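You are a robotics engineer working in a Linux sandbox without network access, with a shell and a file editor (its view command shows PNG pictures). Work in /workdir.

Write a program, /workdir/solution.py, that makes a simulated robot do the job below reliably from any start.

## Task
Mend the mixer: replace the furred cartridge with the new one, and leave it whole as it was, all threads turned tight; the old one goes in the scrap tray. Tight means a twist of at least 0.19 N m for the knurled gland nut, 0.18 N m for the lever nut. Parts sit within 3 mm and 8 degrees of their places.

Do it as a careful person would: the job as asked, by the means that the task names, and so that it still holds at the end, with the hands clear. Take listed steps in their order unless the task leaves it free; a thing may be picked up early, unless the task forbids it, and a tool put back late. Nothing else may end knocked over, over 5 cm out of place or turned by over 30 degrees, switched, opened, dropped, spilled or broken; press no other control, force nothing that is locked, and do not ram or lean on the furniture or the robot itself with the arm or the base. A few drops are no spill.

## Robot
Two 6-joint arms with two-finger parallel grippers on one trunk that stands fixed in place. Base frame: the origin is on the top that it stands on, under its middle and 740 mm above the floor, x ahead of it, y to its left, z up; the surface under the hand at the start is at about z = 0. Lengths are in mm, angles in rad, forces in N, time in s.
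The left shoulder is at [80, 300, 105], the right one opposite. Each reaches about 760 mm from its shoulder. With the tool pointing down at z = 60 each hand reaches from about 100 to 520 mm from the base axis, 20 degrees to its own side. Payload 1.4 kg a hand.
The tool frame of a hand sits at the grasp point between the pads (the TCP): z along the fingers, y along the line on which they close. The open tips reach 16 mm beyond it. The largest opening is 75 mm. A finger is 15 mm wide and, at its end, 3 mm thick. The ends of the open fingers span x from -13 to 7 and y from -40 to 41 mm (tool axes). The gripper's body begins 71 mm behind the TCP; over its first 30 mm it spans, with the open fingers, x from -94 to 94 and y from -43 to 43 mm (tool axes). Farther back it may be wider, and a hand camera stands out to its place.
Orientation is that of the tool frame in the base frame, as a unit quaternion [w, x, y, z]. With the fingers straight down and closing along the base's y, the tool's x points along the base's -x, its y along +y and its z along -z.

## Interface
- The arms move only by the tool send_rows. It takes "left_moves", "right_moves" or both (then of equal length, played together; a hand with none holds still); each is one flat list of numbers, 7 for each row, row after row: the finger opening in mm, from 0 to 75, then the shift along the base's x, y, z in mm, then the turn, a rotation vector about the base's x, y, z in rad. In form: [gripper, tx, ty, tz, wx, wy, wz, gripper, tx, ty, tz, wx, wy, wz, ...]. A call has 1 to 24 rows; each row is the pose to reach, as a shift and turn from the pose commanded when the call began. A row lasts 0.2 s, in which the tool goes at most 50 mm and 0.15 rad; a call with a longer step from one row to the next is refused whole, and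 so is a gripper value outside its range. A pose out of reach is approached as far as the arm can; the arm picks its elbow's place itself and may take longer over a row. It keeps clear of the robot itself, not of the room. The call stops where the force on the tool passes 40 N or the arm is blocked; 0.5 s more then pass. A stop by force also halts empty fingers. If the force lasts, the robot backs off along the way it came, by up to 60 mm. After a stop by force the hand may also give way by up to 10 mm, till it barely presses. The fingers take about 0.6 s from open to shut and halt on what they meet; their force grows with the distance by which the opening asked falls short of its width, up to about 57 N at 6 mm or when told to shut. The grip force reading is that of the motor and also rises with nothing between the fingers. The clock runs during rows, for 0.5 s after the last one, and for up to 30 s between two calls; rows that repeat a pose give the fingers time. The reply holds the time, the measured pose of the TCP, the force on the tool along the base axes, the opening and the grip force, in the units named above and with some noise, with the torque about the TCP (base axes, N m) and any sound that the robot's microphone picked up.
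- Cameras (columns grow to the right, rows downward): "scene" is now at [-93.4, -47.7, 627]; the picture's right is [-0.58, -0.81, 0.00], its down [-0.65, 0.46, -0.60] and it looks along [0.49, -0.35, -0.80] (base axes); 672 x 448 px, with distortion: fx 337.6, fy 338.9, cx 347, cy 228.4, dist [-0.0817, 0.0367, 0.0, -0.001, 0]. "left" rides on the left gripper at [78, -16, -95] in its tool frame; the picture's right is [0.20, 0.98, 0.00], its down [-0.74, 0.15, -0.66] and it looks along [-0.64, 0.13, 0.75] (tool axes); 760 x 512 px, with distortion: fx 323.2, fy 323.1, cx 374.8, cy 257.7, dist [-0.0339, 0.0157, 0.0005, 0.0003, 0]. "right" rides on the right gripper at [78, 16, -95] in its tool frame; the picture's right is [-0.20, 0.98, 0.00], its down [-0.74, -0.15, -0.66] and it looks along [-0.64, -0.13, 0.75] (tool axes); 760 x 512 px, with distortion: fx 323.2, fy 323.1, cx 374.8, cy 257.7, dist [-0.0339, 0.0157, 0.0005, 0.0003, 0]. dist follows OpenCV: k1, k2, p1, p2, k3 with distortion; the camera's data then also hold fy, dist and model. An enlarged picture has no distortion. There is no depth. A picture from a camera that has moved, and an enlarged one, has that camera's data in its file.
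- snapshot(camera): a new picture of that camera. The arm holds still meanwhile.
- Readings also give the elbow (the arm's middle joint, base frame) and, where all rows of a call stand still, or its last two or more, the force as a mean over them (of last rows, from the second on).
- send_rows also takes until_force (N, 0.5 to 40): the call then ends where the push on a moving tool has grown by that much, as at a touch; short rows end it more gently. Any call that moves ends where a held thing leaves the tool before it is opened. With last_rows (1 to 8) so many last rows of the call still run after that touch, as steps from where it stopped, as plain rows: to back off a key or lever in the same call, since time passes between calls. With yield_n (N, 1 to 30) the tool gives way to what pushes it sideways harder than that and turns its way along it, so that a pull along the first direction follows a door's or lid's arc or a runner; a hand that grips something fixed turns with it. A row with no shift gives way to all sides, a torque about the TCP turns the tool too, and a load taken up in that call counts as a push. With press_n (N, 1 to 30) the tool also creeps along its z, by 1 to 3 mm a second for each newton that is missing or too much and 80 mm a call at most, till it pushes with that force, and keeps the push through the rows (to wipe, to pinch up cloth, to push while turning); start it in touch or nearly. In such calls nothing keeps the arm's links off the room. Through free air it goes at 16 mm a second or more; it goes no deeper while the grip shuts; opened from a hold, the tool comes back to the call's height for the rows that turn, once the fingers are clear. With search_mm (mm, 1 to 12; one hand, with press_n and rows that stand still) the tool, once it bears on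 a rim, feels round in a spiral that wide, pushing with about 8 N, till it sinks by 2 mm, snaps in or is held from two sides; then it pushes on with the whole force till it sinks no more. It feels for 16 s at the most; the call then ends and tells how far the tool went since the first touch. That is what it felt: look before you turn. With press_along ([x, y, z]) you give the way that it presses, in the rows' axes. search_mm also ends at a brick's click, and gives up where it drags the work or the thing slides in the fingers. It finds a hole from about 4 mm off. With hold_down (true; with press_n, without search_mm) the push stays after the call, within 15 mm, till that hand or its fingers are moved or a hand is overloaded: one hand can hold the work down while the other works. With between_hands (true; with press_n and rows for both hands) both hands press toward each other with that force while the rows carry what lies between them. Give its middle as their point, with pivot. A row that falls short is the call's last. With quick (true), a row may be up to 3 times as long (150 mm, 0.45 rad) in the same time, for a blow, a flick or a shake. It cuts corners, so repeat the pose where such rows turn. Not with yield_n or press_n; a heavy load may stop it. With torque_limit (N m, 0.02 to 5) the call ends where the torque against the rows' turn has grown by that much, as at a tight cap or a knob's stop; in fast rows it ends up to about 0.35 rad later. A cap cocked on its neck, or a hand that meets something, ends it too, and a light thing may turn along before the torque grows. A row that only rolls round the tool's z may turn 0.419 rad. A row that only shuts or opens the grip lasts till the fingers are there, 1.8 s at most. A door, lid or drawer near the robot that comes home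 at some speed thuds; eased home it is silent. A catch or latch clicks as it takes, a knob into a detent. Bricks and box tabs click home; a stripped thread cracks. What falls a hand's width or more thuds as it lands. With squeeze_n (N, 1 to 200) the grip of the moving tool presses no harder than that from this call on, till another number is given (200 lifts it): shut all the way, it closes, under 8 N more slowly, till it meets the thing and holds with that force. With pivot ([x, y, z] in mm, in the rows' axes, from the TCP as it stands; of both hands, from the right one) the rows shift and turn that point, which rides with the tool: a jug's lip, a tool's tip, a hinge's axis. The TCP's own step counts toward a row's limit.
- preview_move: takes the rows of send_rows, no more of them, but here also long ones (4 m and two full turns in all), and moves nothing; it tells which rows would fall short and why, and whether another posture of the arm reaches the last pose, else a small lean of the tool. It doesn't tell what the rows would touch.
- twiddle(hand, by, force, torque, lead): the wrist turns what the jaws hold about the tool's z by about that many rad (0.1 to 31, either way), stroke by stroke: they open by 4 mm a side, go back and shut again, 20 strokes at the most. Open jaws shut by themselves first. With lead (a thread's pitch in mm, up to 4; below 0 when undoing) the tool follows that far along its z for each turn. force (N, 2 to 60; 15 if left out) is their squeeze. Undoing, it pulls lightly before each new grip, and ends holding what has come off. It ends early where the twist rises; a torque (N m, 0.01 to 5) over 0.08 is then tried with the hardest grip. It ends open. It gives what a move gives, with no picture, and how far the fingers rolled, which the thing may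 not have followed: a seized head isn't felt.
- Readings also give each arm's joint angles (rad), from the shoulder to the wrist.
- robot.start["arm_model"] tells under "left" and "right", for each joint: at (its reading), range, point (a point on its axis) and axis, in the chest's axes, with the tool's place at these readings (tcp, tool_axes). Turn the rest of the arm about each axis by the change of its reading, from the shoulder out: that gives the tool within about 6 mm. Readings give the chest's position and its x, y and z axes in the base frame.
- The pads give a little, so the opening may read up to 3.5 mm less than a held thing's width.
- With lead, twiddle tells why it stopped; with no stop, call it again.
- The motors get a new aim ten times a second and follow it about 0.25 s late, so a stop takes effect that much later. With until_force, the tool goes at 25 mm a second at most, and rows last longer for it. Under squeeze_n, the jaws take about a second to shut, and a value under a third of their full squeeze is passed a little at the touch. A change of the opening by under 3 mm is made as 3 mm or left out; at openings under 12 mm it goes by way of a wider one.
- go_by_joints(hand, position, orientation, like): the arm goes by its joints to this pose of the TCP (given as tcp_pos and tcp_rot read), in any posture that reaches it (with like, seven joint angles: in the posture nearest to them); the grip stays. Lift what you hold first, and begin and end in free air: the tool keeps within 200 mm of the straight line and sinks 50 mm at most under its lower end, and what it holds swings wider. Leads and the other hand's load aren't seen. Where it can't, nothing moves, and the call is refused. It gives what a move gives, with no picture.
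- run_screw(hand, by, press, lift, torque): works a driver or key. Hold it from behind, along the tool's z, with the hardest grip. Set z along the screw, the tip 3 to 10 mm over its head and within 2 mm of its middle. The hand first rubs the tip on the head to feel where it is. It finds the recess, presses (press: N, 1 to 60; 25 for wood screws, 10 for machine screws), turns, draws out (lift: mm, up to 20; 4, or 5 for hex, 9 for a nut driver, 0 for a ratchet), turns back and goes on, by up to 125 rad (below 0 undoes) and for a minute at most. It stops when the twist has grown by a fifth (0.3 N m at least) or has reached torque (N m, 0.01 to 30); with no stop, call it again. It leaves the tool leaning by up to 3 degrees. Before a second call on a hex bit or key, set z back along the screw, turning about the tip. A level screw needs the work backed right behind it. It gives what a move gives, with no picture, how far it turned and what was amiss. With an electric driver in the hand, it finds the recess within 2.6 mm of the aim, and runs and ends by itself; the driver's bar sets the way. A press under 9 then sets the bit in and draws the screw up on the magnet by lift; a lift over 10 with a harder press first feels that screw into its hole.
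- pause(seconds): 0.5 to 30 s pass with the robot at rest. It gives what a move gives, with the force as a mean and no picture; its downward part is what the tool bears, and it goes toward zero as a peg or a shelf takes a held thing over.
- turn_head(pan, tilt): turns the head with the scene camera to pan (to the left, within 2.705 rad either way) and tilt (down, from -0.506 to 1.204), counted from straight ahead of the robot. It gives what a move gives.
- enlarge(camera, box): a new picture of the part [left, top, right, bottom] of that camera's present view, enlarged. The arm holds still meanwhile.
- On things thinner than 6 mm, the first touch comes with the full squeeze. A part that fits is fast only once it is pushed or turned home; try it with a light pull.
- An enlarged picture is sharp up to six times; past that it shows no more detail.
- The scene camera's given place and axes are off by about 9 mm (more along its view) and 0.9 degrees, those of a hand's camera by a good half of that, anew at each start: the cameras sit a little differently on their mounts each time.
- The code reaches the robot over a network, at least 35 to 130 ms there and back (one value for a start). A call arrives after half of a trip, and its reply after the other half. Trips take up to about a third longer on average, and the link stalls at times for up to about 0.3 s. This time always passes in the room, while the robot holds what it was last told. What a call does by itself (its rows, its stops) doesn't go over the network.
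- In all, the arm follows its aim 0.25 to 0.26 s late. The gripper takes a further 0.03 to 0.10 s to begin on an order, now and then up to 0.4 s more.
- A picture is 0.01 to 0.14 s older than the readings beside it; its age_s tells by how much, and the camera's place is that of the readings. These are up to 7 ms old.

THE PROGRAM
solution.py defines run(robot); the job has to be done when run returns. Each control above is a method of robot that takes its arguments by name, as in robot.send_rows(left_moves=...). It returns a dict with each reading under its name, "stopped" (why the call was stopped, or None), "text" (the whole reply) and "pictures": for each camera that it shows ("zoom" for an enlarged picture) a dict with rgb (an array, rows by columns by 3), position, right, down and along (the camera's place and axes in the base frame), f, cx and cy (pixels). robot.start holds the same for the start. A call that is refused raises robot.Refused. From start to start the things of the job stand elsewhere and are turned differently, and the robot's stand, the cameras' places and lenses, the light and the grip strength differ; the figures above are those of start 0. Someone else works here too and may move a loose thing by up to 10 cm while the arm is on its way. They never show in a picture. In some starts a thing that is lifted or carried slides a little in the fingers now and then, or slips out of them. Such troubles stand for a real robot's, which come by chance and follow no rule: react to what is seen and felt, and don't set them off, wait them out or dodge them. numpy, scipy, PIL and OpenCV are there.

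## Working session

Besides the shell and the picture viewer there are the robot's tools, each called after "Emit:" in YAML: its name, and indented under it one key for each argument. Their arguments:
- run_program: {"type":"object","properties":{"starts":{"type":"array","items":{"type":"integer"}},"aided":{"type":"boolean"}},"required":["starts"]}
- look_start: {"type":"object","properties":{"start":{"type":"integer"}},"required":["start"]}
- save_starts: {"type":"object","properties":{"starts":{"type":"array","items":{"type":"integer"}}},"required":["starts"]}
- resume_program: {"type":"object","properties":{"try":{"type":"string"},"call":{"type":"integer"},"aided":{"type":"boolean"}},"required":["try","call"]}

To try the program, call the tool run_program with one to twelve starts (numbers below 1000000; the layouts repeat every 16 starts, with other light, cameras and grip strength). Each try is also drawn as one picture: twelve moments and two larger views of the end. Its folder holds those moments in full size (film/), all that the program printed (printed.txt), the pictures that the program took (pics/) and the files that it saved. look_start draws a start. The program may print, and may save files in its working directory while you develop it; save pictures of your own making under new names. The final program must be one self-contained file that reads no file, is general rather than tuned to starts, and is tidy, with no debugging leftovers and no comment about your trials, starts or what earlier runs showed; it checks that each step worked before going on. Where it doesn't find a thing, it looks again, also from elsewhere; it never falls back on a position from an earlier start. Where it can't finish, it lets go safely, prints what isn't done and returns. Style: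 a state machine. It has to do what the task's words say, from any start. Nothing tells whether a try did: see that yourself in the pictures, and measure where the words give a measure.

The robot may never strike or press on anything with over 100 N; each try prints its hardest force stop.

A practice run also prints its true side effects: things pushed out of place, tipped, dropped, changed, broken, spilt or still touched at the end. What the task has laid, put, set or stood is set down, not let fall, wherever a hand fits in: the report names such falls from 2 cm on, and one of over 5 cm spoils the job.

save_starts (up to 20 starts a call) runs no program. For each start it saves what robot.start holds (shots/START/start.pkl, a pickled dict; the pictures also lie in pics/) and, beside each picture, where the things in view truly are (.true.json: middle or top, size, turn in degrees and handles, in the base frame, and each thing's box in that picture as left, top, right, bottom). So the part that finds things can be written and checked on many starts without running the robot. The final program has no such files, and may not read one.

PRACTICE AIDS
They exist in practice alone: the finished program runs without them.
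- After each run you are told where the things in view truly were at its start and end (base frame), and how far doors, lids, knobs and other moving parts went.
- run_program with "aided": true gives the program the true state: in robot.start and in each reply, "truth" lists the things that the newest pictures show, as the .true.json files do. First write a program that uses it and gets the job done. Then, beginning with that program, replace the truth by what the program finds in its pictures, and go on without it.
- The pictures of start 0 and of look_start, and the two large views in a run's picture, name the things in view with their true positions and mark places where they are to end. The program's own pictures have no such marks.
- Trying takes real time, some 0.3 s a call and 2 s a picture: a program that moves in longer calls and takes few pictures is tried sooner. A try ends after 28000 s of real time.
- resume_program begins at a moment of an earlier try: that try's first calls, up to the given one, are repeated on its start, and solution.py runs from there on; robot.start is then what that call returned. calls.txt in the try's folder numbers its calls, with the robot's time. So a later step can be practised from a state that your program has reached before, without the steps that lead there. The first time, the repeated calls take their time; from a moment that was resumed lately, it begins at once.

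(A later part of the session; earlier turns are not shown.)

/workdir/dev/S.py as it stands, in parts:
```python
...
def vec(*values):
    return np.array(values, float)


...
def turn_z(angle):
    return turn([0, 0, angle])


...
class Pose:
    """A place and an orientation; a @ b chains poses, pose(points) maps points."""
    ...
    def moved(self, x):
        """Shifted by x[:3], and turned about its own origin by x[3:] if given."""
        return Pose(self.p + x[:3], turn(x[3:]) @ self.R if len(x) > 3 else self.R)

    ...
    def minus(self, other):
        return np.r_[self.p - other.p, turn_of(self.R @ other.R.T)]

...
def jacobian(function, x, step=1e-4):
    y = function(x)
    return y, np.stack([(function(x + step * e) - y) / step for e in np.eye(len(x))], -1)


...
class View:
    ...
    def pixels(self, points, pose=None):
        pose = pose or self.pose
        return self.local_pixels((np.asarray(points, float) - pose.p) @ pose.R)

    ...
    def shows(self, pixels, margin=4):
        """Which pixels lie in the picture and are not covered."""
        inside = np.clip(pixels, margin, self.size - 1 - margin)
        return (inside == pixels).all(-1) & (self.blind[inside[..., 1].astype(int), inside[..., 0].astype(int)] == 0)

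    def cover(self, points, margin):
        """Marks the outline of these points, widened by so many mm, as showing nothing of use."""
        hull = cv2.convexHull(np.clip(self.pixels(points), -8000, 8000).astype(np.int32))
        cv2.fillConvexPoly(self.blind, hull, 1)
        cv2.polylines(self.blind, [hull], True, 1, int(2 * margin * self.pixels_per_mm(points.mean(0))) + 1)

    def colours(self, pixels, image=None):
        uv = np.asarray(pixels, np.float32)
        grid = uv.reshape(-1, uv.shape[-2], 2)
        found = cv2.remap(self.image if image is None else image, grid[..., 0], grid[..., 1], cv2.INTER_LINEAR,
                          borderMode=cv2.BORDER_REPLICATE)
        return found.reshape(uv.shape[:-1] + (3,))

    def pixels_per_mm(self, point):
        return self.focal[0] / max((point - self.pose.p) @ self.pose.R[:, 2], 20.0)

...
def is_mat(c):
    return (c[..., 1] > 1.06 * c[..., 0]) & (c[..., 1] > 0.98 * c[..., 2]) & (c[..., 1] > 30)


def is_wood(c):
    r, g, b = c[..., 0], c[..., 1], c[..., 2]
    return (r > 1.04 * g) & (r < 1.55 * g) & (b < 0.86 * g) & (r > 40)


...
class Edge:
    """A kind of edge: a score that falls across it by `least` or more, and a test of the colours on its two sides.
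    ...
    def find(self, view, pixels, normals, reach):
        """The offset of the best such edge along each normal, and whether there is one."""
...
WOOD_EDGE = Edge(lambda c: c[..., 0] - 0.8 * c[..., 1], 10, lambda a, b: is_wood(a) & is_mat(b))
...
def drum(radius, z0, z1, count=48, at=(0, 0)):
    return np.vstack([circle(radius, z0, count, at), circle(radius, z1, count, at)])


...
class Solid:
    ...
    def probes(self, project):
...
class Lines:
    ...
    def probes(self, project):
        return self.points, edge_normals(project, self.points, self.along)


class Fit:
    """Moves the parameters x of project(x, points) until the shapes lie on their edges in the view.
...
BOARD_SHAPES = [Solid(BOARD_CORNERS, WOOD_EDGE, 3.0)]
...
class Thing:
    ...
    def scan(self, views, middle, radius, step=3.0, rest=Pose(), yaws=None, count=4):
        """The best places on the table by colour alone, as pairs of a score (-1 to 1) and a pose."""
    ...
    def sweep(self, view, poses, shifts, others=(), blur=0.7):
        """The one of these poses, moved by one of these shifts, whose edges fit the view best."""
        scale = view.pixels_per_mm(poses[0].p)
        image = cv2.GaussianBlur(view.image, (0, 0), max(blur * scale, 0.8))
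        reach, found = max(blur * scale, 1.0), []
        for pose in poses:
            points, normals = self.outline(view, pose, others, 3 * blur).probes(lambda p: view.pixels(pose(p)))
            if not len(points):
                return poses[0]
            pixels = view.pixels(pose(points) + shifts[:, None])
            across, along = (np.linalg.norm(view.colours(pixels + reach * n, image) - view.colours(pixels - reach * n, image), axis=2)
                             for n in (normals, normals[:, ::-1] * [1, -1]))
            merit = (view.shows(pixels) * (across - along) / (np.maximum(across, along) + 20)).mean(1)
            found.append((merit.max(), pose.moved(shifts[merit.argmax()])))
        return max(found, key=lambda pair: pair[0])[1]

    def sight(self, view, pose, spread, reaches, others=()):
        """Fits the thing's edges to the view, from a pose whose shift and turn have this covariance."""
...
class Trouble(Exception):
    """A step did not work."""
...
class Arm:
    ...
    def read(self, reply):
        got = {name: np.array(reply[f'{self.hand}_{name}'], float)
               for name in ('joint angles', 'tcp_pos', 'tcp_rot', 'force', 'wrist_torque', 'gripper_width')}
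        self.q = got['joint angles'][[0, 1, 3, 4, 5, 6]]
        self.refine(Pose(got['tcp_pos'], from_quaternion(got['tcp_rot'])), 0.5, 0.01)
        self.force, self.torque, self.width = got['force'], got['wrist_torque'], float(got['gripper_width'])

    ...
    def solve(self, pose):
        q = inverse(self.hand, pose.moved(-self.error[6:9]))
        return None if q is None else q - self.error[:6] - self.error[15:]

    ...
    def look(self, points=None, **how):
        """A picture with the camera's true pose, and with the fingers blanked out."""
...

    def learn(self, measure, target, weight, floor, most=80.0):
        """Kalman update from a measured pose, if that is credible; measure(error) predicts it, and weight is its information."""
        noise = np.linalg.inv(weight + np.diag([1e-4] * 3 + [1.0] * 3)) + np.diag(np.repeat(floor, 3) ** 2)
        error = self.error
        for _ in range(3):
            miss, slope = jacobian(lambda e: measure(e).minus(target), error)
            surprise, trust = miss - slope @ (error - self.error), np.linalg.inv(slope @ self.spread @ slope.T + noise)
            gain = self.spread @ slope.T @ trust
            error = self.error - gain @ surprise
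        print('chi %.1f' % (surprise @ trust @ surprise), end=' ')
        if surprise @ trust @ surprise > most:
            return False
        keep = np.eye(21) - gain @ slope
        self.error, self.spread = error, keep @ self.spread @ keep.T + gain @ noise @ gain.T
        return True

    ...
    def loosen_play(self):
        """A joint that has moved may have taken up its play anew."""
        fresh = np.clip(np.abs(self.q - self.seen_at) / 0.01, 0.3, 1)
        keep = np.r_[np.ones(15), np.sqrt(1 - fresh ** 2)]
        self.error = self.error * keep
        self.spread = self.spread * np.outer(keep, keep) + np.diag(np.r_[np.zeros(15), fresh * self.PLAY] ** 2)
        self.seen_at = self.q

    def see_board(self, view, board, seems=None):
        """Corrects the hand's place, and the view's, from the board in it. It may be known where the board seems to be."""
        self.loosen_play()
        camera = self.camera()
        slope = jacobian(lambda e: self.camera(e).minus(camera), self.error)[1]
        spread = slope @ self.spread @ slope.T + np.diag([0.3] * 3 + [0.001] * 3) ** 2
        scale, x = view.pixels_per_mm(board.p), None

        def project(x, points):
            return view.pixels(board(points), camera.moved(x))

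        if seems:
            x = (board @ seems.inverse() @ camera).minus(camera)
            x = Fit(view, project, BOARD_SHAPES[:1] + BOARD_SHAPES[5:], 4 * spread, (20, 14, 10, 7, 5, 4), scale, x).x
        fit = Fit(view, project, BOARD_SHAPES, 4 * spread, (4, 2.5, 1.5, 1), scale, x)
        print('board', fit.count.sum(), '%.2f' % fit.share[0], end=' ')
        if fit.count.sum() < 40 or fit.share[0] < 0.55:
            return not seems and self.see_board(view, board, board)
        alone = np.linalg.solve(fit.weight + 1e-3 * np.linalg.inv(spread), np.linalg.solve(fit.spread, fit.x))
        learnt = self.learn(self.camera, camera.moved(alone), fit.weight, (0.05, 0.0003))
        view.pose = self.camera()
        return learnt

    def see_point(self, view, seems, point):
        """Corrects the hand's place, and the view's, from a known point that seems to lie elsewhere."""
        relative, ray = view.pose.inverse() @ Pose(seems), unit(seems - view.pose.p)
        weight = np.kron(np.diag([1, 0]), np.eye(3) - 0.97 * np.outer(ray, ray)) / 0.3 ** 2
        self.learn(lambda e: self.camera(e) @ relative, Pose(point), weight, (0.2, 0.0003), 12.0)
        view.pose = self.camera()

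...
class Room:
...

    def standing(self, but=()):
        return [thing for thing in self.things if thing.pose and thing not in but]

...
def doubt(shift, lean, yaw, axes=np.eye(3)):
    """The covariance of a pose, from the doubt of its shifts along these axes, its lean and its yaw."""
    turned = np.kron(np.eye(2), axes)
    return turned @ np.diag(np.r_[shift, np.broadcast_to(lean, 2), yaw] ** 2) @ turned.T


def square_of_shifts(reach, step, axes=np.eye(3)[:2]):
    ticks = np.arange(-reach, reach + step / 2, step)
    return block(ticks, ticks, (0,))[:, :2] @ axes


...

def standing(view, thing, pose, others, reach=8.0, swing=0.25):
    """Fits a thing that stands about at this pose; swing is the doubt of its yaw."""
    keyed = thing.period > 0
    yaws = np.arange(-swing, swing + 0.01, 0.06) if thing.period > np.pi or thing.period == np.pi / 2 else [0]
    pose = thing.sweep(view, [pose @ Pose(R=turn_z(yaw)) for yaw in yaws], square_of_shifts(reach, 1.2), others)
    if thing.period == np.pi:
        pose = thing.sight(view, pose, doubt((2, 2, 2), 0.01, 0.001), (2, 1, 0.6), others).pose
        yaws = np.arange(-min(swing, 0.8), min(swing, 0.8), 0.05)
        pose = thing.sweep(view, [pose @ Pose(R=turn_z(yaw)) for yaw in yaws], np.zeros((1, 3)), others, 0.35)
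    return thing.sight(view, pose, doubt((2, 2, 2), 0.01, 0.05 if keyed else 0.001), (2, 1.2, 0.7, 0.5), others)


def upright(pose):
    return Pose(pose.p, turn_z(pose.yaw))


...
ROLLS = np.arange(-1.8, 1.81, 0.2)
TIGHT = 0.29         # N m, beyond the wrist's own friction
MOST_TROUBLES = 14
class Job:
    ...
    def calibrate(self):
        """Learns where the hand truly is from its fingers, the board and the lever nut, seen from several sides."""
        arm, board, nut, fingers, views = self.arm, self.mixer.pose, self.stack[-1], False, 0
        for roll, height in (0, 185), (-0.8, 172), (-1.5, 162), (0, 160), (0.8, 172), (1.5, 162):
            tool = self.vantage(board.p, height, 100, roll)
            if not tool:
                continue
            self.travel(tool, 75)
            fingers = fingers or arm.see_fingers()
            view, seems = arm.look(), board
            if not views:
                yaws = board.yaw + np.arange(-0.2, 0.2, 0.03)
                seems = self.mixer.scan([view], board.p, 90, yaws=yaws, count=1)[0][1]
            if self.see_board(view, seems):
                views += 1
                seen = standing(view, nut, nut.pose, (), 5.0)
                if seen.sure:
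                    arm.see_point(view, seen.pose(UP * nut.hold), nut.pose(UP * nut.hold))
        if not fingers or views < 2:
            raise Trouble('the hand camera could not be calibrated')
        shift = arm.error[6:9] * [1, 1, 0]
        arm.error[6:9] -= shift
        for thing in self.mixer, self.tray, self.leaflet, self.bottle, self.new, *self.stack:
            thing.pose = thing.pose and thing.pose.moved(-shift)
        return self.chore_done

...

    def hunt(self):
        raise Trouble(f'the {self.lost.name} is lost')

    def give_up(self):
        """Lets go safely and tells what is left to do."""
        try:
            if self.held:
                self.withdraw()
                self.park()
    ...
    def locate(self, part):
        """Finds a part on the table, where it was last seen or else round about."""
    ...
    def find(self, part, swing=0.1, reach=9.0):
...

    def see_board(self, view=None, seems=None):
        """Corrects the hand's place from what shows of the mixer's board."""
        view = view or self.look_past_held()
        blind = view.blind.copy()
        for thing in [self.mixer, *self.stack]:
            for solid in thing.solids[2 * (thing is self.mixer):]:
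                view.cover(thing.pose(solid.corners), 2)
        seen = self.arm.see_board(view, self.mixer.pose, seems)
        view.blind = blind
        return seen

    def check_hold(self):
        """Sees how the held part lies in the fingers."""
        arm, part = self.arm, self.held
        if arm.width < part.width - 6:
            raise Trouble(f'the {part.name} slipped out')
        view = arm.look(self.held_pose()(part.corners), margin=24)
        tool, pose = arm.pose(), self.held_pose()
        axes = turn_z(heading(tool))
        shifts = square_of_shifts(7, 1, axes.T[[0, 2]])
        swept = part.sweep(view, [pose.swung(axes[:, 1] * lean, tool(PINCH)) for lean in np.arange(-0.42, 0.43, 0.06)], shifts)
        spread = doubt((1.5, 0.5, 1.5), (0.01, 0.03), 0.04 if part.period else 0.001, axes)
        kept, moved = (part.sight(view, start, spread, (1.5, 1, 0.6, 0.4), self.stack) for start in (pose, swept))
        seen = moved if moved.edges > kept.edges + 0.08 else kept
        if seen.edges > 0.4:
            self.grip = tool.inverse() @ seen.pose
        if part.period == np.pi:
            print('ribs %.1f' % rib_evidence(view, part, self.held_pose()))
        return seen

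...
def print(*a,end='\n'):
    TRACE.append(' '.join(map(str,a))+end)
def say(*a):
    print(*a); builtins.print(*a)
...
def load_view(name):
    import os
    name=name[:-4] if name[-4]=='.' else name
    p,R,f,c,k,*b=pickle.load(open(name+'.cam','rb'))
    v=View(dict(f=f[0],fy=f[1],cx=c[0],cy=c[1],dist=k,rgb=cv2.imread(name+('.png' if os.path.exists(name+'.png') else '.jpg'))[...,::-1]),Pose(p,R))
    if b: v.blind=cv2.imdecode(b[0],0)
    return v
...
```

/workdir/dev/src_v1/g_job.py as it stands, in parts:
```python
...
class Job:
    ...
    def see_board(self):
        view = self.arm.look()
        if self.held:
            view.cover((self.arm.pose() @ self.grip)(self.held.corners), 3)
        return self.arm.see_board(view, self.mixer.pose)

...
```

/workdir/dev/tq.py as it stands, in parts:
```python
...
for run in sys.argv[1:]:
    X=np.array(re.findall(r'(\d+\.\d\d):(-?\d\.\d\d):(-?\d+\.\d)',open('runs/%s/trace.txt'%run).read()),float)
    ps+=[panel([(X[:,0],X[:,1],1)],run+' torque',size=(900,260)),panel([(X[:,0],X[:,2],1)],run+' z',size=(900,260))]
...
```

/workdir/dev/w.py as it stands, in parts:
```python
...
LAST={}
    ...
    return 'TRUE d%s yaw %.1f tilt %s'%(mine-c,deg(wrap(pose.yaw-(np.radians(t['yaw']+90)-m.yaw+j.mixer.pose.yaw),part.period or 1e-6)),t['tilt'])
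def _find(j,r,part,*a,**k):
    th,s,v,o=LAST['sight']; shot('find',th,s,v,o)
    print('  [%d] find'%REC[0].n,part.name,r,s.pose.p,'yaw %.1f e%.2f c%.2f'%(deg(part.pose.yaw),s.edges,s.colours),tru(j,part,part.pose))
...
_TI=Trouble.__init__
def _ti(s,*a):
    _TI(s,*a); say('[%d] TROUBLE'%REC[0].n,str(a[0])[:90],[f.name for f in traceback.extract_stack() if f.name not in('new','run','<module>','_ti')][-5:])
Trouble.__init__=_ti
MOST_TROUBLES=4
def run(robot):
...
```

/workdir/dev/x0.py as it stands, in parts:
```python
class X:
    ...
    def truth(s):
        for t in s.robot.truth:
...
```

View /tmp/m.png

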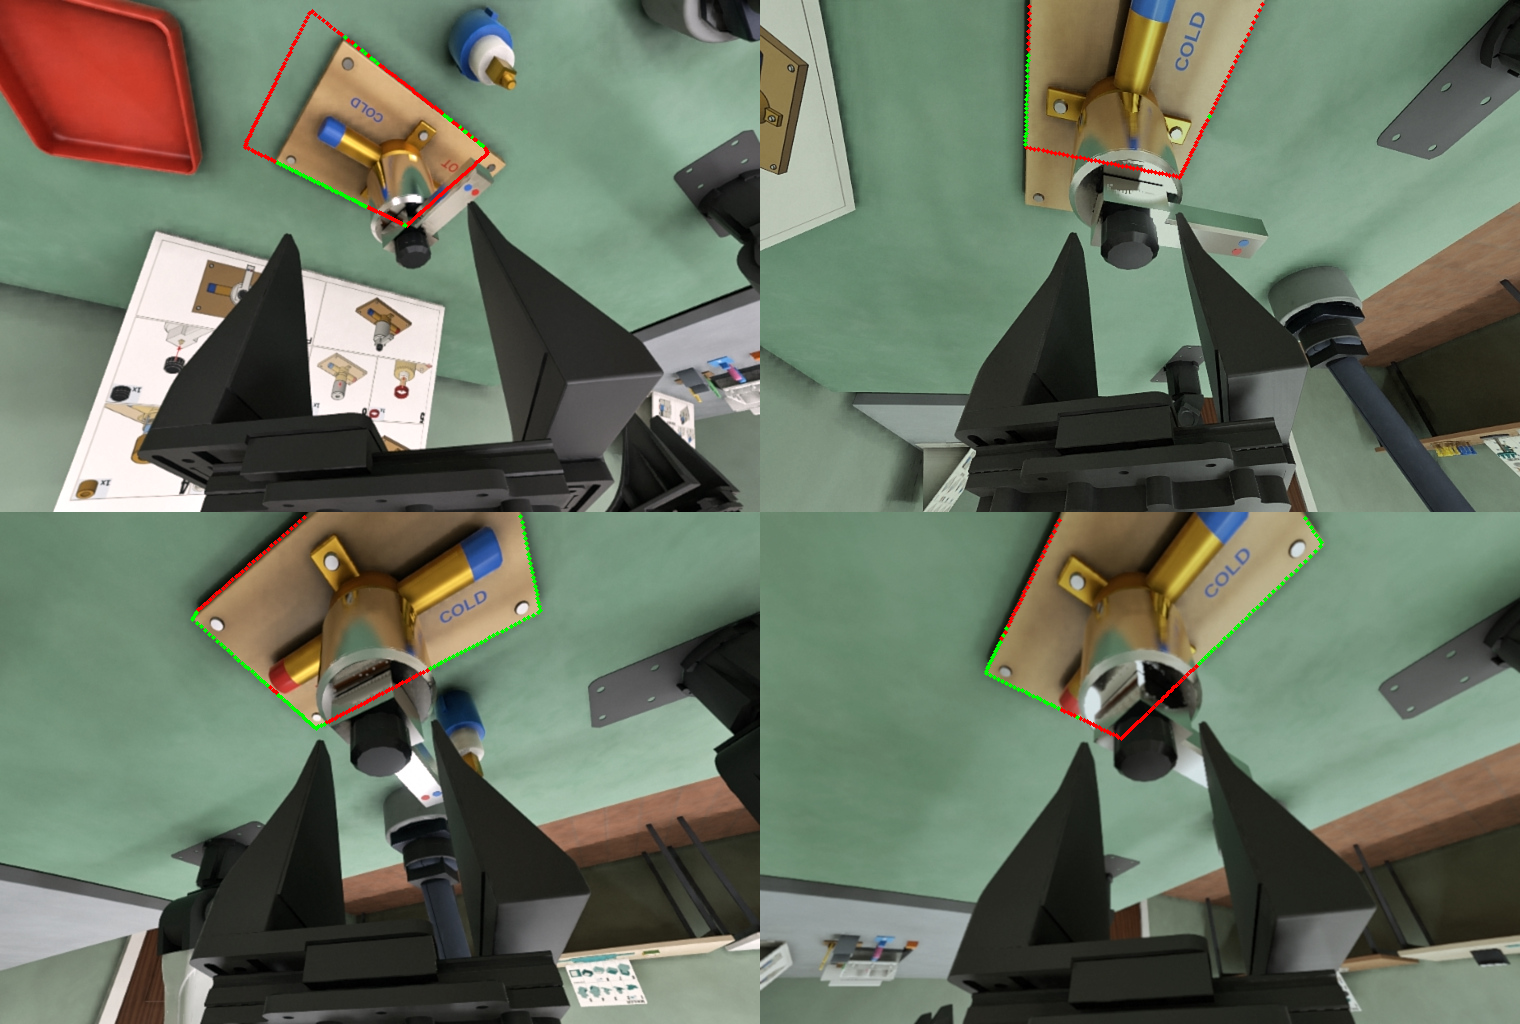

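```bash
cd /workdir && cat > dev/t10.py <<'EOF'
import sys; sys.path.insert(0,'dev')
from S import *
import S,builtins,glob,re; print=builtins.print
WIDE=Edge(WOOD_EDGE.score,10,lambda a,b:(a[...,0]>.98*a[...,1])&(a[...,0]<1.55*a[...,1])&(a[...,2]<.86*a[...,1])&(a[...,0]>40)&(is_mat(b)|(b.max(-1)<45)))
for s,c,yaw in ((0,(250,-80),0),(3,(300,-130),0),(12,(269,14),.785),(1,(350,120),0),(13,(300,-180),0)):
    run='runs/025_start%d'%s; ns=[int(x) for x in re.findall(r'\[(\d+)\] board True',open(run+'/trace.txt').read())][6::3]
    res=[];pose=Pose(vec(*c,0),turn_z(yaw)); sh=[]
    for n in ns:
        try: v=load_view(run+'/v%04d'%n)
        except Exception: continue
        v.cover(pose(drum(30,10,130,12)),10)
        proj=lambda x,p: v.pixels(pose.moved(x)(p)); sc=v.pixels_per_mm(pose.p); P=np.diag([10,10,2,.02,.02,.03])**2
        fit=Fit(v,proj,BOARD_SHAPES[:1]+BOARD_SHAPES[5:],P,(20,14,10,7,5,4),sc)
        fit=Fit(v,proj,BOARD_SHAPES,P,(4,2.5,1.5,1),sc,fit.x)
        if fit.share[0]<.5 or (fit.share[1:5]>.6).sum()<2: continue
        pose=Pose(pose.p+fit.x[:3]*[.5,.5,0],pose.R@turn_z(fit.x[5]/2)) if 0 else pose
        pts,nn=BOARD_SHAPES[0].probes(lambda p:proj(fit.x,p)); px=proj(fit.x,pts); off,ok=WOOD_EDGE.find(v,px,nn,2*sc); off2,ok2=WIDE.find(v,px,nn,2*sc)
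        new=ok2&~ok; dark=v.colours((px+nn*(off2[:,None]+2.5))[None])[0].max(-1)<45
        sh.append((ok.sum()/v.shows(px).sum(),ok2.sum()/v.shows(px).sum()))
        res+=[(0,o/sc) for o in off[ok]]+[(1+d,o/sc) for o,d in zip(off2[new],dark[new])]
    res=np.array(res); print(s,len(sh),np.min(sh,0),np.mean(sh,0),[(int((res[:,0]==k).sum()),round(float(res[res[:,0]==k,1].mean()),2),round(float(res[res[:,0]==k,1].std()),2)) for k in range(3) if (res[:,0]==k).any()])
EOF
time python3 dev/t10.py
```

```text
0 9 [0.84 0.85] [0.97 0.97] [(911, 0.0, 0.14), (1, -0.84, 0.0)]
3 8 [0.89 0.9 ] [0.98 0.98] [(836, -0.0, 0.18), (1, 0.97, 0.0)]
12 10 [1. 1.] [1. 1.] [(917, 0.02, 0.12)]
1 8 [0.92 0.93] [0.96 0.96] [(888, -0.0, 0.21), (1, -0.87, 0.0)]Traceback (most recent call last):
  File "/workdir/dev/t10.py", line 21, in <module>
    res=np.array(res); print(s,len(sh),np.min(sh,0),np.mean(sh,0),[(int((res[:,0]==k).sum()),round(float(res[res[:,0]==k,1].mean()),2),round(float(res[res[:,0]==k,1].std()),2)) for k in range(3) if (res[:,0]==k).any()])
                                       ~~~~~~^^^^^^
    return _wrapreduction(a, np.minimum, 'min', axis, None, out,
                          keepdims=keepdims, initial=initial, where=where)
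    return ufunc.reduce(obj, axis, dtype, out, **passkwargs)
           ~~~~~~~~~~~~^^^^^^^^^^^^^^^^^^^^^^^^^^^^^^^^^^^^^
ValueError: zero-size array to reduction operation minimum which has no identity

real	0m4.775s
user	0m4.726s
sys	0m0.165s
```

```bash
cd /workdir && cat > dev/t10.py <<'EOF'
import sys; sys.path.insert(0,'dev')
from S import *
import S,builtins,glob,re; print=builtins.print
WIDE=Edge(WOOD_EDGE.score,10,lambda a,b:(a[...,0]>.98*a[...,1])&(a[...,0]<1.55*a[...,1])&(a[...,2]<.86*a[...,1])&(a[...,0]>40)&(is_mat(b)|(b.max(-1)<45)))
OLD=BOARD_SHAPES[0].edge
for s,c,ns in ((0,(250,-80),(124,219)),(3,(300,-130),(128,224)),(13,(300,-180),(111,187))):
    run='runs/026_start%d'%s;pose=Pose(vec(*c,0))
    for n in ns:
        v=load_view(run+'/v%04d'%n)
        v.cover(pose(drum(30,10,130,12)),10); xs=[]
        for e in OLD,WIDE:
            BOARD_SHAPES[0].edge=e
            proj=lambda x,p: v.pixels(pose.moved(x)(p)); sc=v.pixels_per_mm(pose.p); P=np.diag([10,10,2,.02,.02,.03])**2
            t=time.time()
            fit=Fit(v,proj,BOARD_SHAPES[:1]+BOARD_SHAPES[5:],P,(20,14,10,7,5,4),sc); t=time.time()-t
            fit=Fit(v,proj,BOARD_SHAPES,P,(4,2.5,1.5,1),sc,fit.x)
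            print(s,n,fit.share,fit.x*D,'%.2fs'%t)
EOF
time python3 dev/t10.py
```

```text
0 124 [0.69 0.91 0.   0.   1.   0.32 0.42] [ 1.4  -0.03 -0.32 -0.13 -0.57 -0.9 ] 0.05s
0 124 [0.92 0.96 0.   0.   0.48 0.42 0.37] [ 1.99  0.02 -0.08 -0.28 -0.35 -0.99] 0.05s
0 219 [0.69 0.96 0.   0.   1.   0.29 0.37] [ 2.43  2.72 -0.38  0.2  -0.69 -0.8 ] 0.05s
0 219 [0.89 0.96 0.   0.   0.52 0.26 0.32] [ 3.01  2.79 -0.12  0.01 -0.44 -0.84] 0.05s
3 128 [0.62 1.   0.   0.   0.87 0.   1.  ] [-2.43  0.59 -0.51  0.14 -0.47 -0.03] 0.04s
3 128 [1.   0.7  0.   0.   0.83 0.   0.69] [-1.94  0.35  0.13 -0.16 -0.28  0.15] 0.06s
3 224 [0.64 1.   0.   0.   0.83 0.   0.88] [-2.22  1.82 -0.69  0.29 -0.52 -0.01] 0.04s
3 224 [0.93 1.   0.   0.   0.48 0.   0.67] [-1.73  1.76 -0.26  0.15 -0.09  0.06] 0.05s
13 111 [0.09 0.   0.   0.   0.   0.   0.05] [-0.73 -1.76  0.04  0.06  0.01 -0.07] 0.04s
13 111 [0.09 0.   0.   0.   0.   0.   0.05] [-0.72 -1.76  0.04  0.06  0.01 -0.06] 0.05s
13 187 [0.09 0.   0.   0.   0.   0.   0.05] [-0.74 -1.93  0.04  0.06  0.02 -0.09] 0.04s
13 187 [0.09 0.   0.   0.   0.   0.   0.05] [-0.8  -1.94  0.04  0.07  0.02 -0.09] 0.05s
real	0m1.621s
user	0m1.663s
sys	0m0.051s
```

```bash
cd /workdir && python3 - <<'EOF'
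import re
def sub(f,a,b,n=1):
    s=open(f).read(); assert s.count(a)>=1,(f,a); open(f,'w').write(s.replace(a,b) if n==0 else s.replace(a,b,n))
sub('src/b_vision.py',"return (r > 1.04 * g) & (r < 1.55 * g)","return (r > 0.99 * g) & (r < 1.55 * g)")
s=open('src/d_arm.py').read()
a=s.index("    def see_board(self, view, board, seems=None):"); b=s.index("    def see_point")
s=s[:a]+'''    def see_board(self, view, board):
        """Corrects the hand's place, and the view's, from the board in it."""
        self.loosen_play()
        camera = self.camera()
        slope = jacobian(lambda e: self.camera(e).minus(camera), self.error)[1]
        spread = slope @ self.spread @ slope.T + np.diag([0.3] * 3 + [0.001] * 3) ** 2

        def fitted(shapes, reaches, start=None):
            return Fit(view, lambda x, p: view.pixels(board(p), camera.moved(x)), shapes, 4 * spread, reaches,
                       view.pixels_per_mm(board.p), start)

        fits = [fitted(BOARD_SHAPES, FINE)]
        if fits[0].share[0] < 0.8:
            for shift in square_of_shifts(50 if spread[0, 0] > 100 else 0, 25):
                rough = fitted(BOARD_SHAPES[:1] + BOARD_SHAPES[5:], COARSE, np.r_[shift, 0, 0, 0])
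                fits.append(fitted(BOARD_SHAPES, FINE, rough.x))
        fit = max(fits, key=lambda tried: tried.count.sum())
        print('board', len(fits), fit.count.sum(), '%.2f' % fit.share[0], end=' ')
        if fit.count.sum() < 40 or fit.share[0] < 0.5:
            return False
        alone = np.linalg.solve(fit.weight + 1e-3 * np.linalg.inv(spread), np.linalg.solve(fit.spread, fit.x))
        learnt = self.learn(self.camera, camera.moved(alone), fit.weight, (0.05, 0.0003))
        view.pose = self.camera()
        return learnt

'''+s[b:]
s=s.replace("floor, most=80.0)","floor, most=50.0)")
open('src/d_arm.py','w').write(s)
open('src/b_vision.py','a').write("COARSE, FINE = (20, 14, 10, 7, 5, 4), (4, 2.5, 1.5, 1)\n")
sub('src/g_job.py','''            view, seems = arm.look(), board
            if not views:
                yaws = board.yaw + np.arange(-0.2, 0.2, 0.03)
                seems = self.mixer.scan([view], board.p, 90, yaws=yaws, count=1)[0][1]
            if self.see_board(view, seems):''','''            view = arm.look()
            if self.see_board(view):''')
sub('src/g_job.py',"def see_board(self, view=None, seems=None):","def see_board(self, view=None):")
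sub('src/g_job.py',"self.arm.see_board(view, self.mixer.pose, seems)","self.arm.see_board(view, self.mixer.pose)")
sub('src/g_job.py',"TIGHT = 0.29 ","TIGHT = 0.32 ")
# sweep: several candidates
sub('src/c_things.py','''        """The one of these poses, moved by one of these shifts, whose edges fit the view best."""''','''        """These poses, each moved by the shift at which its edges fit the view best; the best come first."""''')
sub('src/c_things.py','''                return poses[0]
''','''                return poses
''')
sub('src/c_things.py','''        return max(found, key=lambda pair: pair[0])[1]
''','''        return [pose for _, pose in sorted(found, key=lambda pair: -pair[0])]
''')
s=open('src/f_sight.py').read()
a=s.index("def standing("); b=s.index("def upright")
s=s[:a]+'''def standing(view, thing, pose, others, reach=8.0, swing=0.25):
    """Fits a thing that stands about at this pose; swing is the doubt of its yaw."""
    yaws = np.arange(-swing, swing + 0.01, 0.06) if thing.period > np.pi else [0]
    starts = thing.sweep(view, [pose @ Pose(R=turn_z(yaw)) for yaw in yaws], square_of_shifts(reach, 1.2), others)[:3]
    if thing.period == np.pi:
        pose = thing.sight(view, starts[0], doubt((2, 2, 2), 0.01, 0.001), (2, 1, 0.6), others).pose
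        yaws = np.arange(-min(swing, 0.8), min(swing, 0.8), 0.05)
        starts = thing.sweep(view, [pose @ Pose(R=turn_z(yaw)) for yaw in yaws], np.zeros((1, 3)), others, 0.35)[:1]
    spread = doubt((2, 2, 2), 0.01, 0.05 if thing.period else 0.001)
    seen = [thing.sight(view, start, spread, (2, 1.2, 0.7, 0.5), others) for start in starts + [pose]]
    return max(seen[:-1] if thing.period == np.pi else seen, key=lambda sighting: sighting.edges)


'''+s[b:]
open('src/f_sight.py','w').write(s)
sub('src/g_job.py',"np.arange(-0.42, 0.43, 0.06)], shifts)","np.arange(-0.42, 0.43, 0.06)], shifts)[0]")
sub('src/g_job.py','''    def hunt(self):
        raise Trouble(f'the {self.lost.name} is lost')
''','''    def hunt(self):
        """Looks for a part that has slipped out of the fingers."""
        part = self.lost
        part.pose = Pose(part.pose.p * [1, 1, 0], turn_z(part.pose.yaw)) @ part.rest
        self.locate(part)
        self.lost = None
        return self.decide
''')
EOF
sed -i 's/^MOST_TROUBLES=4/MOST_TROUBLES=6/' dev/w.py
python3 - <<'EOF'
s=open('/workdir/dev/w.py').read()
s=s.replace("""def _find(j,r,part,*a,**k):
    th,s,v,o=LAST['sight']; shot""","""_standing=standing
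def standing(view,th,pose,others,*a,**k):
    r=_standing(view,th,pose,others,*a,**k); LAST['sight']=(th,r,view,others); LAST.setdefault('all',[]).append((th,r,view,others,pose)); return r
def _find(j,r,part,*a,**k):
    th,s,v,o=LAST['sight']; shot""")
s=s.replace("""    _TI(s,*a); say(""","""    _TI(s,*a); print('TRUTH',{k[:7]:(t['centre'],t['yaw'],t['tilt']) for k,t in REC[0].truth.items() if k[0]!='_'}); say(""")
open('/workdir/dev/w.py','w').write(s)
EOF
dev/build.sh dev/w.py && python3 dev/mock.py 0 2>&1 | tail -3
cat > dev/t10.py <<'EOF'
import sys; sys.path.insert(0,'dev')
from S import *
import S,builtins,glob,re; print=builtins.print
C={0:(250,-80,0),3:(300,-130,0),12:(269,14,.785),1:(350,120,0),13:(300,-180,0),2:(198,85,.785),4:(250,-180,0),5:(198,85,.785)}
for run in sorted(glob.glob('runs/02[56]_start*')):
    c=C[int(run.split('start')[1])]; f=sorted(glob.glob(run+'/v*.jpg'))[0]; v=load_view(f); pose=Pose(vec(*c[:2],0),turn_z(c[2])); v.cover(pose(drum(30,10,130,12)),2); cam=v.pose
    P=4*np.diag([20,20,12,.045,.045,.045])**2; out=[]; t=time.time()
    fitted=lambda sh,r,x=None: Fit(v,lambda x,p:v.pixels(pose(p),cam.moved(x)),sh,P,r,v.pixels_per_mm(pose.p),x)
    for s in square_of_shifts(50,25):
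        f=fitted(BOARD_SHAPES,FINE,fitted(BOARD_SHAPES[:1]+BOARD_SHAPES[5:],COARSE,np.r_[s,0,0,0]).x); out.append((int(f.count.sum()),round(float(f.share[0]),2),f.x))
    out.sort(key=lambda x:-x[0]); good=[o for o in out if o[0]>.93*out[0][0]]
    print(run,out[0][:2],out[0][2]*D,len(good),[o[:2] for o in out[len(good):][:1]],'%.1fs'%(time.time()-t))
EOF
python3 dev/t10.py
```

```text
0 right 5.2s lev(-0.0 -0.2) arc3.6 ->(384,-144) lev(-0.8 -0.2) ->(151,91) chr(-0.0 -0.2) ->(384,-72) red(-0.0 -0.2) ->(408,-216) gla(-0.0 -0.2) arc3.8 ->(252,84) whi(-0.0 -0.2) ->(240,-228) fur(-0.0 -0.2) ->(318,-307) new(0.2 -0.2) whi(1.2 -0.2) gla(-0.0 -0.2) red(-0.0 -0.2) chr(0.4 -0.2) lev(-0.0 -0.2) lev(-0.0 -0.2)
runs/025_start0 (176, 0.59) [-2.23 -6.26  4.24 -0.43  2.37  0.72] 18 [(121, 0.33)] 1.9s
runs/025_start1 (254, 0.95) [-2.75  0.8  -0.19  0.33  0.54 -0.08] 13 [(224, 0.8)] 1.9s
runs/025_start12 (269, 0.97) [-4.09 -4.94 -2.05 -1.78  1.43 -3.05] 16 [(83, 0.37)] 1.9s
runs/025_start13 (275, 0.98) [-18.84   3.16   3.59   2.39  -2.36  -0.88] 20 [(104, 0.47)] 1.9s
runs/025_start2 (278, 0.98) [-4.4   1.6  -4.87  0.52 -0.59  1.3 ] 19 [(116, 0.5)] 1.8s
runs/025_start3 (268, 0.96) [-4.07 -3.25 -1.88 -0.01  0.33 -0.64] 17 [(96, 0.49)] 1.7s
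runs/025_start4 (184, 0.97) [-6.8   4.2  -1.18  1.6  -1.34 -1.28] 20 [(68, 0.58)] 1.8s
runs/025_start5 (288, 0.97) [-1.42  2.87 -6.03 -1.26 -2.92  1.55] 19 [(104, 0.49)] 1.9s
runs/026_start0 (170, 0.56) [-1.62 -7.24  3.45 -0.28  2.41  0.76] 17 [(110, 0.32)] 1.8s
runs/026_start13 (303, 0.99) [-8.5   4.01 -3.27  1.49 -2.72 -0.78] 23 [(88, 0.37)] 1.9s
runs/026_start3 (268, 0.96) [-4.39 -2.49 -2.08 -0.08  0.28 -0.87] 15 [(97, 0.49)] 1.9s
```

Emit:
run_program:
  starts: [100,101,102,103,104,105,106,107,108,109,110,111]
  aided: true

```text
start 100: the program ran to its end; ended at 1130 s after 785 calls; force stops 0; side effects: none; picture: runs/027_start100/film.png
truly, at the start (base frame, mm): new cartridge middle [358.0, -217.0, 45.0], turned 134.0 degrees; chrome sleeve middle [250.0, -180.0, 69.0], turned -90.0 degrees; mixer lever middle [222.0, -180.0, 108.0], turned -90.0 degrees; lever nut middle [250.0, -180.0, 124.0], turned -90.0 degrees; scrap tray top [230.0, -490.0, 4.0], turned -90.0 degrees; leaflet middle [546.0, -182.0, 133.0], turned -93.0 degrees; scrap tray middle [230.0, -490.0, 13.0], turned -90.0 degrees
truly, at the end (base frame, mm): chrome sleeve middle [250.0, -180.0, 69.0], turned -91.0 degrees; mixer lever middle [221.0, -179.0, 108.0], turned -94.0 degrees; lever nut middle [250.0, -180.0, 124.0], turned 139.0 degrees; furred cartridge middle [232.0, -491.0, 49.0], turned -169.0 degrees; scrap tray top [230.0, -490.0, 4.0], turned -90.0 degrees; scrap tray middle [230.0, -490.0, 13.0], turned -90.0 degrees; leaflet middle [546.0, -182.0, 133.0], turned -93.0 degrees
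[308] TROUBLE the gland nut is not where it was ['_run_module_as_main', '_run_code', 'fetch', 'approach']
end The mixer is mended.

start 101: the program ran to its end; ended at 1250 s after 841 calls; force stops 0; side effects: none; picture: runs/027_start101/film.png
truly, at the start (base frame, mm): new cartridge middle [311.0, 151.0, 45.0], turned 117.0 degrees; chrome sleeve middle [198.0, 85.0, 69.0], turned -45.0 degrees; mixer lever middle [178.0, 65.0, 108.0], turned -45.0 degrees; lever nut middle [198.0, 85.0, 124.0], turned -45.0 degrees; scrap tray top [373.0, -47.0, 4.0], turned -21.0 degrees; leaflet middle [317.0, 373.0, 133.0], turned -40.0 degrees; body wash bottle middle [456.0, -477.0, 52.0], turned -36.0 degrees; scrap tray middle [373.0, -47.0, 13.0], turned -21.0 degrees
truly, at the end (base frame, mm): new cartridge middle [198.0, 84.0, 78.0], turned 132.0 degrees; chrome sleeve middle [198.0, 85.0, 69.0], turned -45.0 degrees; mixer lever middle [177.0, 66.0, 108.0], turned -49.0 degrees; lever nut middle [198.0, 85.0, 124.0], turned -94.0 degrees; furred cartridge middle [371.0, -50.0, 49.0], turned -75.0 degrees; scrap tray top [373.0, -47.0, 4.0], turned -21.0 degrees; scrap tray middle [373.0, -47.0, 13.0], turned -21.0 degrees; leaflet middle [317.0, 373.0, 133.0], turned -40.0 degrees; body wash bottle middle [456.0, -477.0, 52.0], turned -36.0 degrees
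end The mixer is mended.

start 102: the program ran to its end; ended at 1125 s after 769 calls; force stops 0; side effects: none; picture: runs/027_start102/film.png
truly, at the start (base frame, mm): new cartridge middle [236.0, 4.0, 45.0], turned 140.0 degrees; chrome sleeve middle [350.0, 120.0, 69.0], turned -90.0 degrees; mixer lever middle [322.0, 120.0, 108.0], turned -90.0 degrees; lever nut middle [350.0, 120.0, 124.0], turned -90.0 degrees; scrap tray top [330.0, -190.0, 4.0], turned -90.0 degrees; scrap tray middle [330.0, -190.0, 13.0], turned -90.0 degrees; body wash bottle middle [135.0, -460.0, 52.0], turned -81.0 degrees; leaflet middle [606.0, 35.0, 133.0], turned -78.0 degrees
truly, at the end (base frame, mm): chrome sleeve middle [351.0, 120.0, 69.0], turned -88.0 degrees; mixer lever middle [321.0, 122.0, 108.0], turned -94.0 degrees; lever nut middle [350.0, 120.0, 124.0], turned -132.0 degrees; furred cartridge middle [362.0, -182.0, 49.0], turned -116.0 degrees; scrap tray top [330.0, -190.0, 4.0], turned -90.0 degrees; scrap tray middle [330.0, -190.0, 13.0], turned -90.0 degrees; body wash bottle middle [135.0, -460.0, 52.0], turned -81.0 degrees; leaflet middle [606.0, 35.0, 133.0], turned -78.0 degrees
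end The mixer is mended.

start 103: the program ran to its end; ended at 1325 s after 1076 calls; force stops 0; side effects: none; picture: runs/027_start103/film.png
truly, at the start (base frame, mm): new cartridge middle [347.0, -49.0, 45.0], turned 117.0 degrees; chrome sleeve middle [350.0, 120.0, 69.0], turned -90.0 degrees; mixer lever middle [322.0, 120.0, 108.0], turned -90.0 degrees; lever nut middle [350.0, 120.0, 124.0], turned -90.0 degrees; scrap tray top [330.0, -190.0, 4.0], turned -90.0 degrees; scrap tray middle [330.0, -190.0, 13.0], turned -90.0 degrees; body wash bottle middle [135.0, -460.0, 52.0], turned -81.0 degrees; leaflet middle [606.0, -11.0, 133.0], turned -100.0 degrees
truly, at the end (base frame, mm): new cartridge middle [243.0, 172.0, 45.0], turned 132.0 degrees; pressure ring middle [423.0, 267.0, 4.0], turned -62.0 degrees; scald stop ring middle [139.0, 77.0, 5.0], turned -128.0 degrees; chrome sleeve middle [211.0, 7.0, 29.0], turned -119.0 degrees; mixer lever middle [353.0, 326.0, 8.0], turned -84.0 degrees; knurled gland nut middle [338.0, 263.0, 19.0], turned -38.0 degrees; lever nut middle [219.0, 114.0, 8.0], turned -107.0 degrees; furred cartridge middle [322.0, -185.0, 49.0], turned -130.0 degrees; scrap tray top [330.0, -190.0, 4.0], turned -90.0 degrees; scrap tray middle [330.0, -190.0, 13.0], turned -90.0 degrees; body wash bottle middle [135.0, -460.0, 52.0], turned -81.0 degrees; leaflet middle [606.0, -11.0, 133.0], turned -100.0 degrees
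[468] TROUBLE the new cartridge does not go on ['_run_module_as_main', '_run_code', 'fit', 'pass_gate']
[596] TROUBLE the new cartridge does not go on ['_run_module_as_main', '_run_code', 'fit', 'pass_gate']
[711] TROUBLE the new cartridge does not go on ['_run_module_as_main', '_run_code', 'fit', 'pass_gate']
[826] TROUBLE the new cartridge does not go on ['_run_module_as_main', '_run_code', 'fit', 'pass_gate']
[946] TROUBLE the new cartridge does not go on ['_run_module_as_main', '_run_code', 'fit', 'pass_gate']
[1067] TROUBLE the new cartridge does not go on ['_run_module_as_main', '_run_code', 'fit', 'pass_gate']
end Not done: the new cartridge is not fitted; the white ring is not fitted; the gland nut is not fitted; the red ring is not fitted; the chrome sleeve is not fitted; the lever is not fitted; the lever nu

start 104: the program ran to its end; ended at 1334 s after 914 calls; force stops 0; side effects: none; picture: runs/027_start104/film.png
truly, at the start (base frame, mm): new cartridge middle [115.0, 2.0, 45.0], turned 21.0 degrees; chrome sleeve middle [198.0, 85.0, 69.0], turned -45.0 degrees; mixer lever middle [178.0, 65.0, 108.0], turned -45.0 degrees; lever nut middle [198.0, 85.0, 124.0], turned -45.0 degrees; scrap tray top [403.0, -148.0, 4.0], turned -45.0 degrees; leaflet middle [339.0, 332.0, 133.0], turned -33.0 degrees; scrap tray middle [403.0, -148.0, 13.0], turned -45.0 degrees; body wash bottle middle [456.0, -477.0, 52.0], turned -36.0 degrees
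truly, at the end (base frame, mm): chrome sleeve middle [198.0, 85.0, 69.0], turned -44.0 degrees; mixer lever middle [177.0, 66.0, 108.0], turned -49.0 degrees; lever nut middle [198.0, 85.0, 124.0], turned -112.0 degrees; furred cartridge middle [400.0, -153.0, 49.0], turned -91.0 degrees; scrap tray top [403.0, -148.0, 4.0], turned -45.0 degrees; scrap tray middle [403.0, -148.0, 13.0], turned -45.0 degrees; leaflet middle [339.0, 332.0, 133.0], turned -33.0 degrees; body wash bottle middle [456.0, -477.0, 52.0], turned -36.0 degrees
[373] TROUBLE the new cartridge does not go on ['_run_module_as_main', '_run_code', 'fit', 'pass_gate']
end The mixer is mended.

start 105: the program ran to its end; ended at 1100 s after 764 calls; force stops 0; side effects: none; picture: runs/027_start105/film.png
truly, at the start (base frame, mm): new cartridge middle [189.0, -193.0, 45.0], turned -153.0 degrees; chrome sleeve middle [300.0, -130.0, 69.0], turned -90.0 degrees; mixer lever middle [272.0, -130.0, 108.0], turned -90.0 degrees; lever nut middle [300.0, -130.0, 124.0], turned -90.0 degrees; scrap tray top [412.0, -309.0, 4.0], turned 103.0 degrees; scrap tray middle [412.0, -309.0, 13.0], turned 103.0 degrees; leaflet middle [607.0, -98.0, 133.0], turned -87.0 degrees
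truly, at the end (base frame, mm): chrome sleeve middle [301.0, -130.0, 69.0], turned -90.0 degrees; mixer lever middle [272.0, -129.0, 108.0], turned -94.0 degrees; lever nut middle [300.0, -130.0, 124.0], turned -173.0 degrees; furred cartridge middle [411.0, -312.0, 49.0], turned -127.0 degrees; scrap tray top [412.0, -309.0, 4.0], turned 103.0 degrees; scrap tray middle [412.0, -309.0, 13.0], turned 103.0 degrees; leaflet middle [607.0, -98.0, 133.0], turned -87.0 degrees
end The mixer is mended.

start 106: the program ran to its end; ended at 1108 s after 778 calls; force stops 0; side effects: none; picture: runs/027_start106/film.png
truly, at the start (base frame, mm): new cartridge middle [290.0, -265.0, 45.0], turned 26.0 degrees; chrome sleeve middle [250.0, -130.0, 69.0], turned -90.0 degrees; mixer lever middle [222.0, -130.0, 108.0], turned -90.0 degrees; lever nut middle [250.0, -130.0, 124.0], turned -90.0 degrees; scrap tray middle [230.0, -440.0, 13.0], turned -90.0 degrees; leaflet middle [532.0, -68.0, 133.0], turned -98.0 degrees
truly, at the end (base frame, mm): chrome sleeve middle [250.0, -130.0, 69.0], turned -89.0 degrees; mixer lever middle [221.0, -129.0, 108.0], turned -94.0 degrees; lever nut middle [250.0, -130.0, 124.0], turned 102.0 degrees; furred cartridge middle [234.0, -448.0, 49.0], turned -172.0 degrees; scrap tray top [230.0, -440.0, 4.0], turned -90.0 degrees; scrap tray middle [230.0, -440.0, 13.0], turned -90.0 degrees; leaflet middle [532.0, -68.0, 133.0], turned -98.0 degrees
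end The mixer is mended.

start 107: the program ran to its end; ended at 34 s after 29 calls; force stops 0; side effects: none; picture: runs/027_start107/film.png
truly, at the start (base frame, mm): new cartridge middle [344.0, 11.0, 45.0], turned 168.0 degrees; chrome sleeve middle [198.0, 85.0, 69.0], turned -45.0 degrees; mixer lever middle [178.0, 65.0, 108.0], turned -45.0 degrees; lever nut middle [198.0, 85.0, 124.0], turned -45.0 degrees; scrap tray top [403.0, -148.0, 4.0], turned -45.0 degrees; leaflet middle [391.0, 330.0, 133.0], turned -46.0 degrees; scrap tray middle [403.0, -148.0, 13.0], turned -45.0 degrees; body wash bottle middle [456.0, -477.0, 52.0], turned -36.0 degrees
truly, at the end (base frame, mm): new cartridge middle [344.0, 11.0, 45.0], turned 168.0 degrees; chrome sleeve middle [198.0, 85.0, 69.0], turned -45.0 degrees; mixer lever middle [178.0, 65.0, 108.0], turned -45.0 degrees; lever nut middle [198.0, 85.0, 124.0], turned -45.0 degrees; scrap tray top [403.0, -148.0, 4.0], turned -45.0 degrees; scrap tray middle [403.0, -148.0, 13.0], turned -45.0 degrees; leaflet middle [391.0, 330.0, 133.0], turned -46.0 degrees
[13] TROUBLE the scrap tray or the new cartridge was not found ['_run_module_as_main', '_run_code', 'survey']
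[16] TROUBLE the scrap tray or the new cartridge was not found ['_run_module_as_main', '_run_code', 'survey']
[19] TROUBLE the scrap tray or the new cartridge was not found ['_run_module_as_main', '_run_code', 'survey']
[22] TROUBLE the scrap tray or the new cartridge was not found ['_run_module_as_main', '_run_code', 'survey']
[25] TROUBLE the scrap tray or the new cartridge was not found ['_run_module_as_main', '_run_code', 'survey']
[28] TROUBLE the scrap tray or the new cartridge was not found ['_run_module_as_main', '_run_code', 'survey']
end Not done: the furred cartridge is not in the tray; the new cartridge is not fitted

start 108: the simulator could not run this start; take another

start 109: the program ran to its end; ended at 1092 s after 774 calls; force stops 0; side effects: none; picture: runs/027_start109/film.png
truly, at the start (base frame, mm): new cartridge middle [334.0, -344.0, 45.0], turned -130.0 degrees; chrome sleeve middle [300.0, -180.0, 69.0], turned -90.0 degrees; mixer lever middle [272.0, -180.0, 108.0], turned -90.0 degrees; lever nut middle [300.0, -180.0, 124.0], turned -90.0 degrees; leaflet middle [547.0, -270.0, 133.0], turned -103.0 degrees; scrap tray middle [280.0, -490.0, 13.0], turned -90.0 degrees
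truly, at the end (base frame, mm): chrome sleeve middle [301.0, -180.0, 69.0], turned -82.0 degrees; mixer lever middle [272.0, -178.0, 108.0], turned -94.0 degrees; lever nut middle [300.0, -180.0, 124.0], turned -153.0 degrees; furred cartridge middle [278.0, -494.0, 49.0], turned -155.0 degrees; scrap tray top [280.0, -490.0, 4.0], turned -90.0 degrees; scrap tray middle [280.0, -490.0, 13.0], turned -90.0 degrees; leaflet middle [547.0, -270.0, 133.0], turned -103.0 degrees
end The mixer is mended.

start 110: the program ran to its end; ended at 1186 s after 842 calls; force stops 0; side effects: none; picture: runs/027_start110/film.png
truly, at the start (base frame, mm): new cartridge middle [266.0, 145.0, 45.0], turned -172.0 degrees; chrome sleeve middle [198.0, 85.0, 69.0], turned -45.0 degrees; mixer lever middle [178.0, 65.0, 108.0], turned -45.0 degrees; lever nut middle [198.0, 85.0, 124.0], turned -45.0 degrees; scrap tray top [347.0, -21.0, 4.0], turned -41.0 degrees; leaflet middle [356.0, 329.0, 133.0], turned -47.0 degrees; body wash bottle middle [456.0, -477.0, 52.0], turned -36.0 degrees; scrap tray middle [347.0, -21.0, 13.0], turned -41.0 degrees
truly, at the end (base frame, mm): chrome sleeve middle [198.0, 85.0, 69.0], turned -44.0 degrees; mixer lever middle [177.0, 66.0, 108.0], turned -49.0 degrees; lever nut middle [198.0, 85.0, 124.0], turned -104.0 degrees; furred cartridge middle [346.0, -29.0, 49.0], turned -71.0 degrees; scrap tray top [347.0, -21.0, 4.0], turned -41.0 degrees; scrap tray middle [347.0, -21.0, 13.0], turned -41.0 degrees; leaflet middle [356.0, 329.0, 133.0], turned -47.0 degrees; body wash bottle middle [456.0, -477.0, 52.0], turned -36.0 degrees
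end The mixer is mended.

start 111: the program ran to its end; ended at 1126 s after 749 calls; force stops 0; side effects: none; picture: runs/027_start111/film.png
truly, at the start (base frame, mm): new cartridge middle [354.0, -93.0, 45.0], turned -167.0 degrees; chrome sleeve middle [250.0, -130.0, 69.0], turned -90.0 degrees; mixer lever middle [222.0, -130.0, 108.0], turned -90.0 degrees; lever nut middle [250.0, -130.0, 124.0], turned -90.0 degrees; scrap tray top [252.0, -315.0, 4.0], turned -161.0 degrees; scrap tray middle [252.0, -315.0, 13.0], turned -161.0 degrees; leaflet middle [564.0, -130.0, 133.0], turned -90.0 degrees
truly, at the end (base frame, mm): chrome sleeve middle [251.0, -130.0, 69.0], turned -87.0 degrees; mixer lever middle [221.0, -129.0, 108.0], turned -94.0 degrees; lever nut middle [250.0, -130.0, 124.0], turned -152.0 degrees; furred cartridge middle [258.0, -319.0, 49.0], turned -137.0 degrees; scrap tray top [252.0, -315.0, 4.0], turned -161.0 degrees; scrap tray middle [252.0, -315.0, 13.0], turned -161.0 degrees; leaflet middle [564.0, -130.0, 133.0], turned -90.0 degrees
end The mixer is mended.
```

```bash
cd /workdir && cp -r src dev/src_v3 && cat dev/tr.sh && dev/tr.sh runs/027_start103 315 480 'settle|board' | cut -c1-200 | head -90
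```

```text
#!/bin/sh
# tr.sh run from to
python3 - "$@" <<'P'
import sys,re
a,b=int(sys.argv[2]),int(sys.argv[3]); skip=sys.argv[4] if len(sys.argv)>4 else '^$'; n=0
for l in open('/workdir/runs/%s/trace.txt'%sys.argv[1]):
    m=re.match(r'\s*\[(\d+)\]',l)
    if m: n=int(m.group(1))
    if a<=n<=b and not l.startswith(('  File','    ')) and not re.search(skip,l): print(re.sub(r'  +',' ',l.rstrip())[:260])
PTraceback (most recent call last):
  File "<stdin>", line 3, in <module>
FileNotFoundError: [Errno 2] No such file or directory: '/workdir/runs/runs/027_start103/trace.txt'
```

```bash
cd /workdir && dev/tr.sh runs/027_start104 250 440 'settle|board' | cut -c1-200 | head -90
```

```text
Traceback (most recent call last):
  File "<stdin>", line 3, in <module>
FileNotFoundError: [Errno 2] No such file or directory: '/workdir/runs/runs/027_start104/trace.txt'
```

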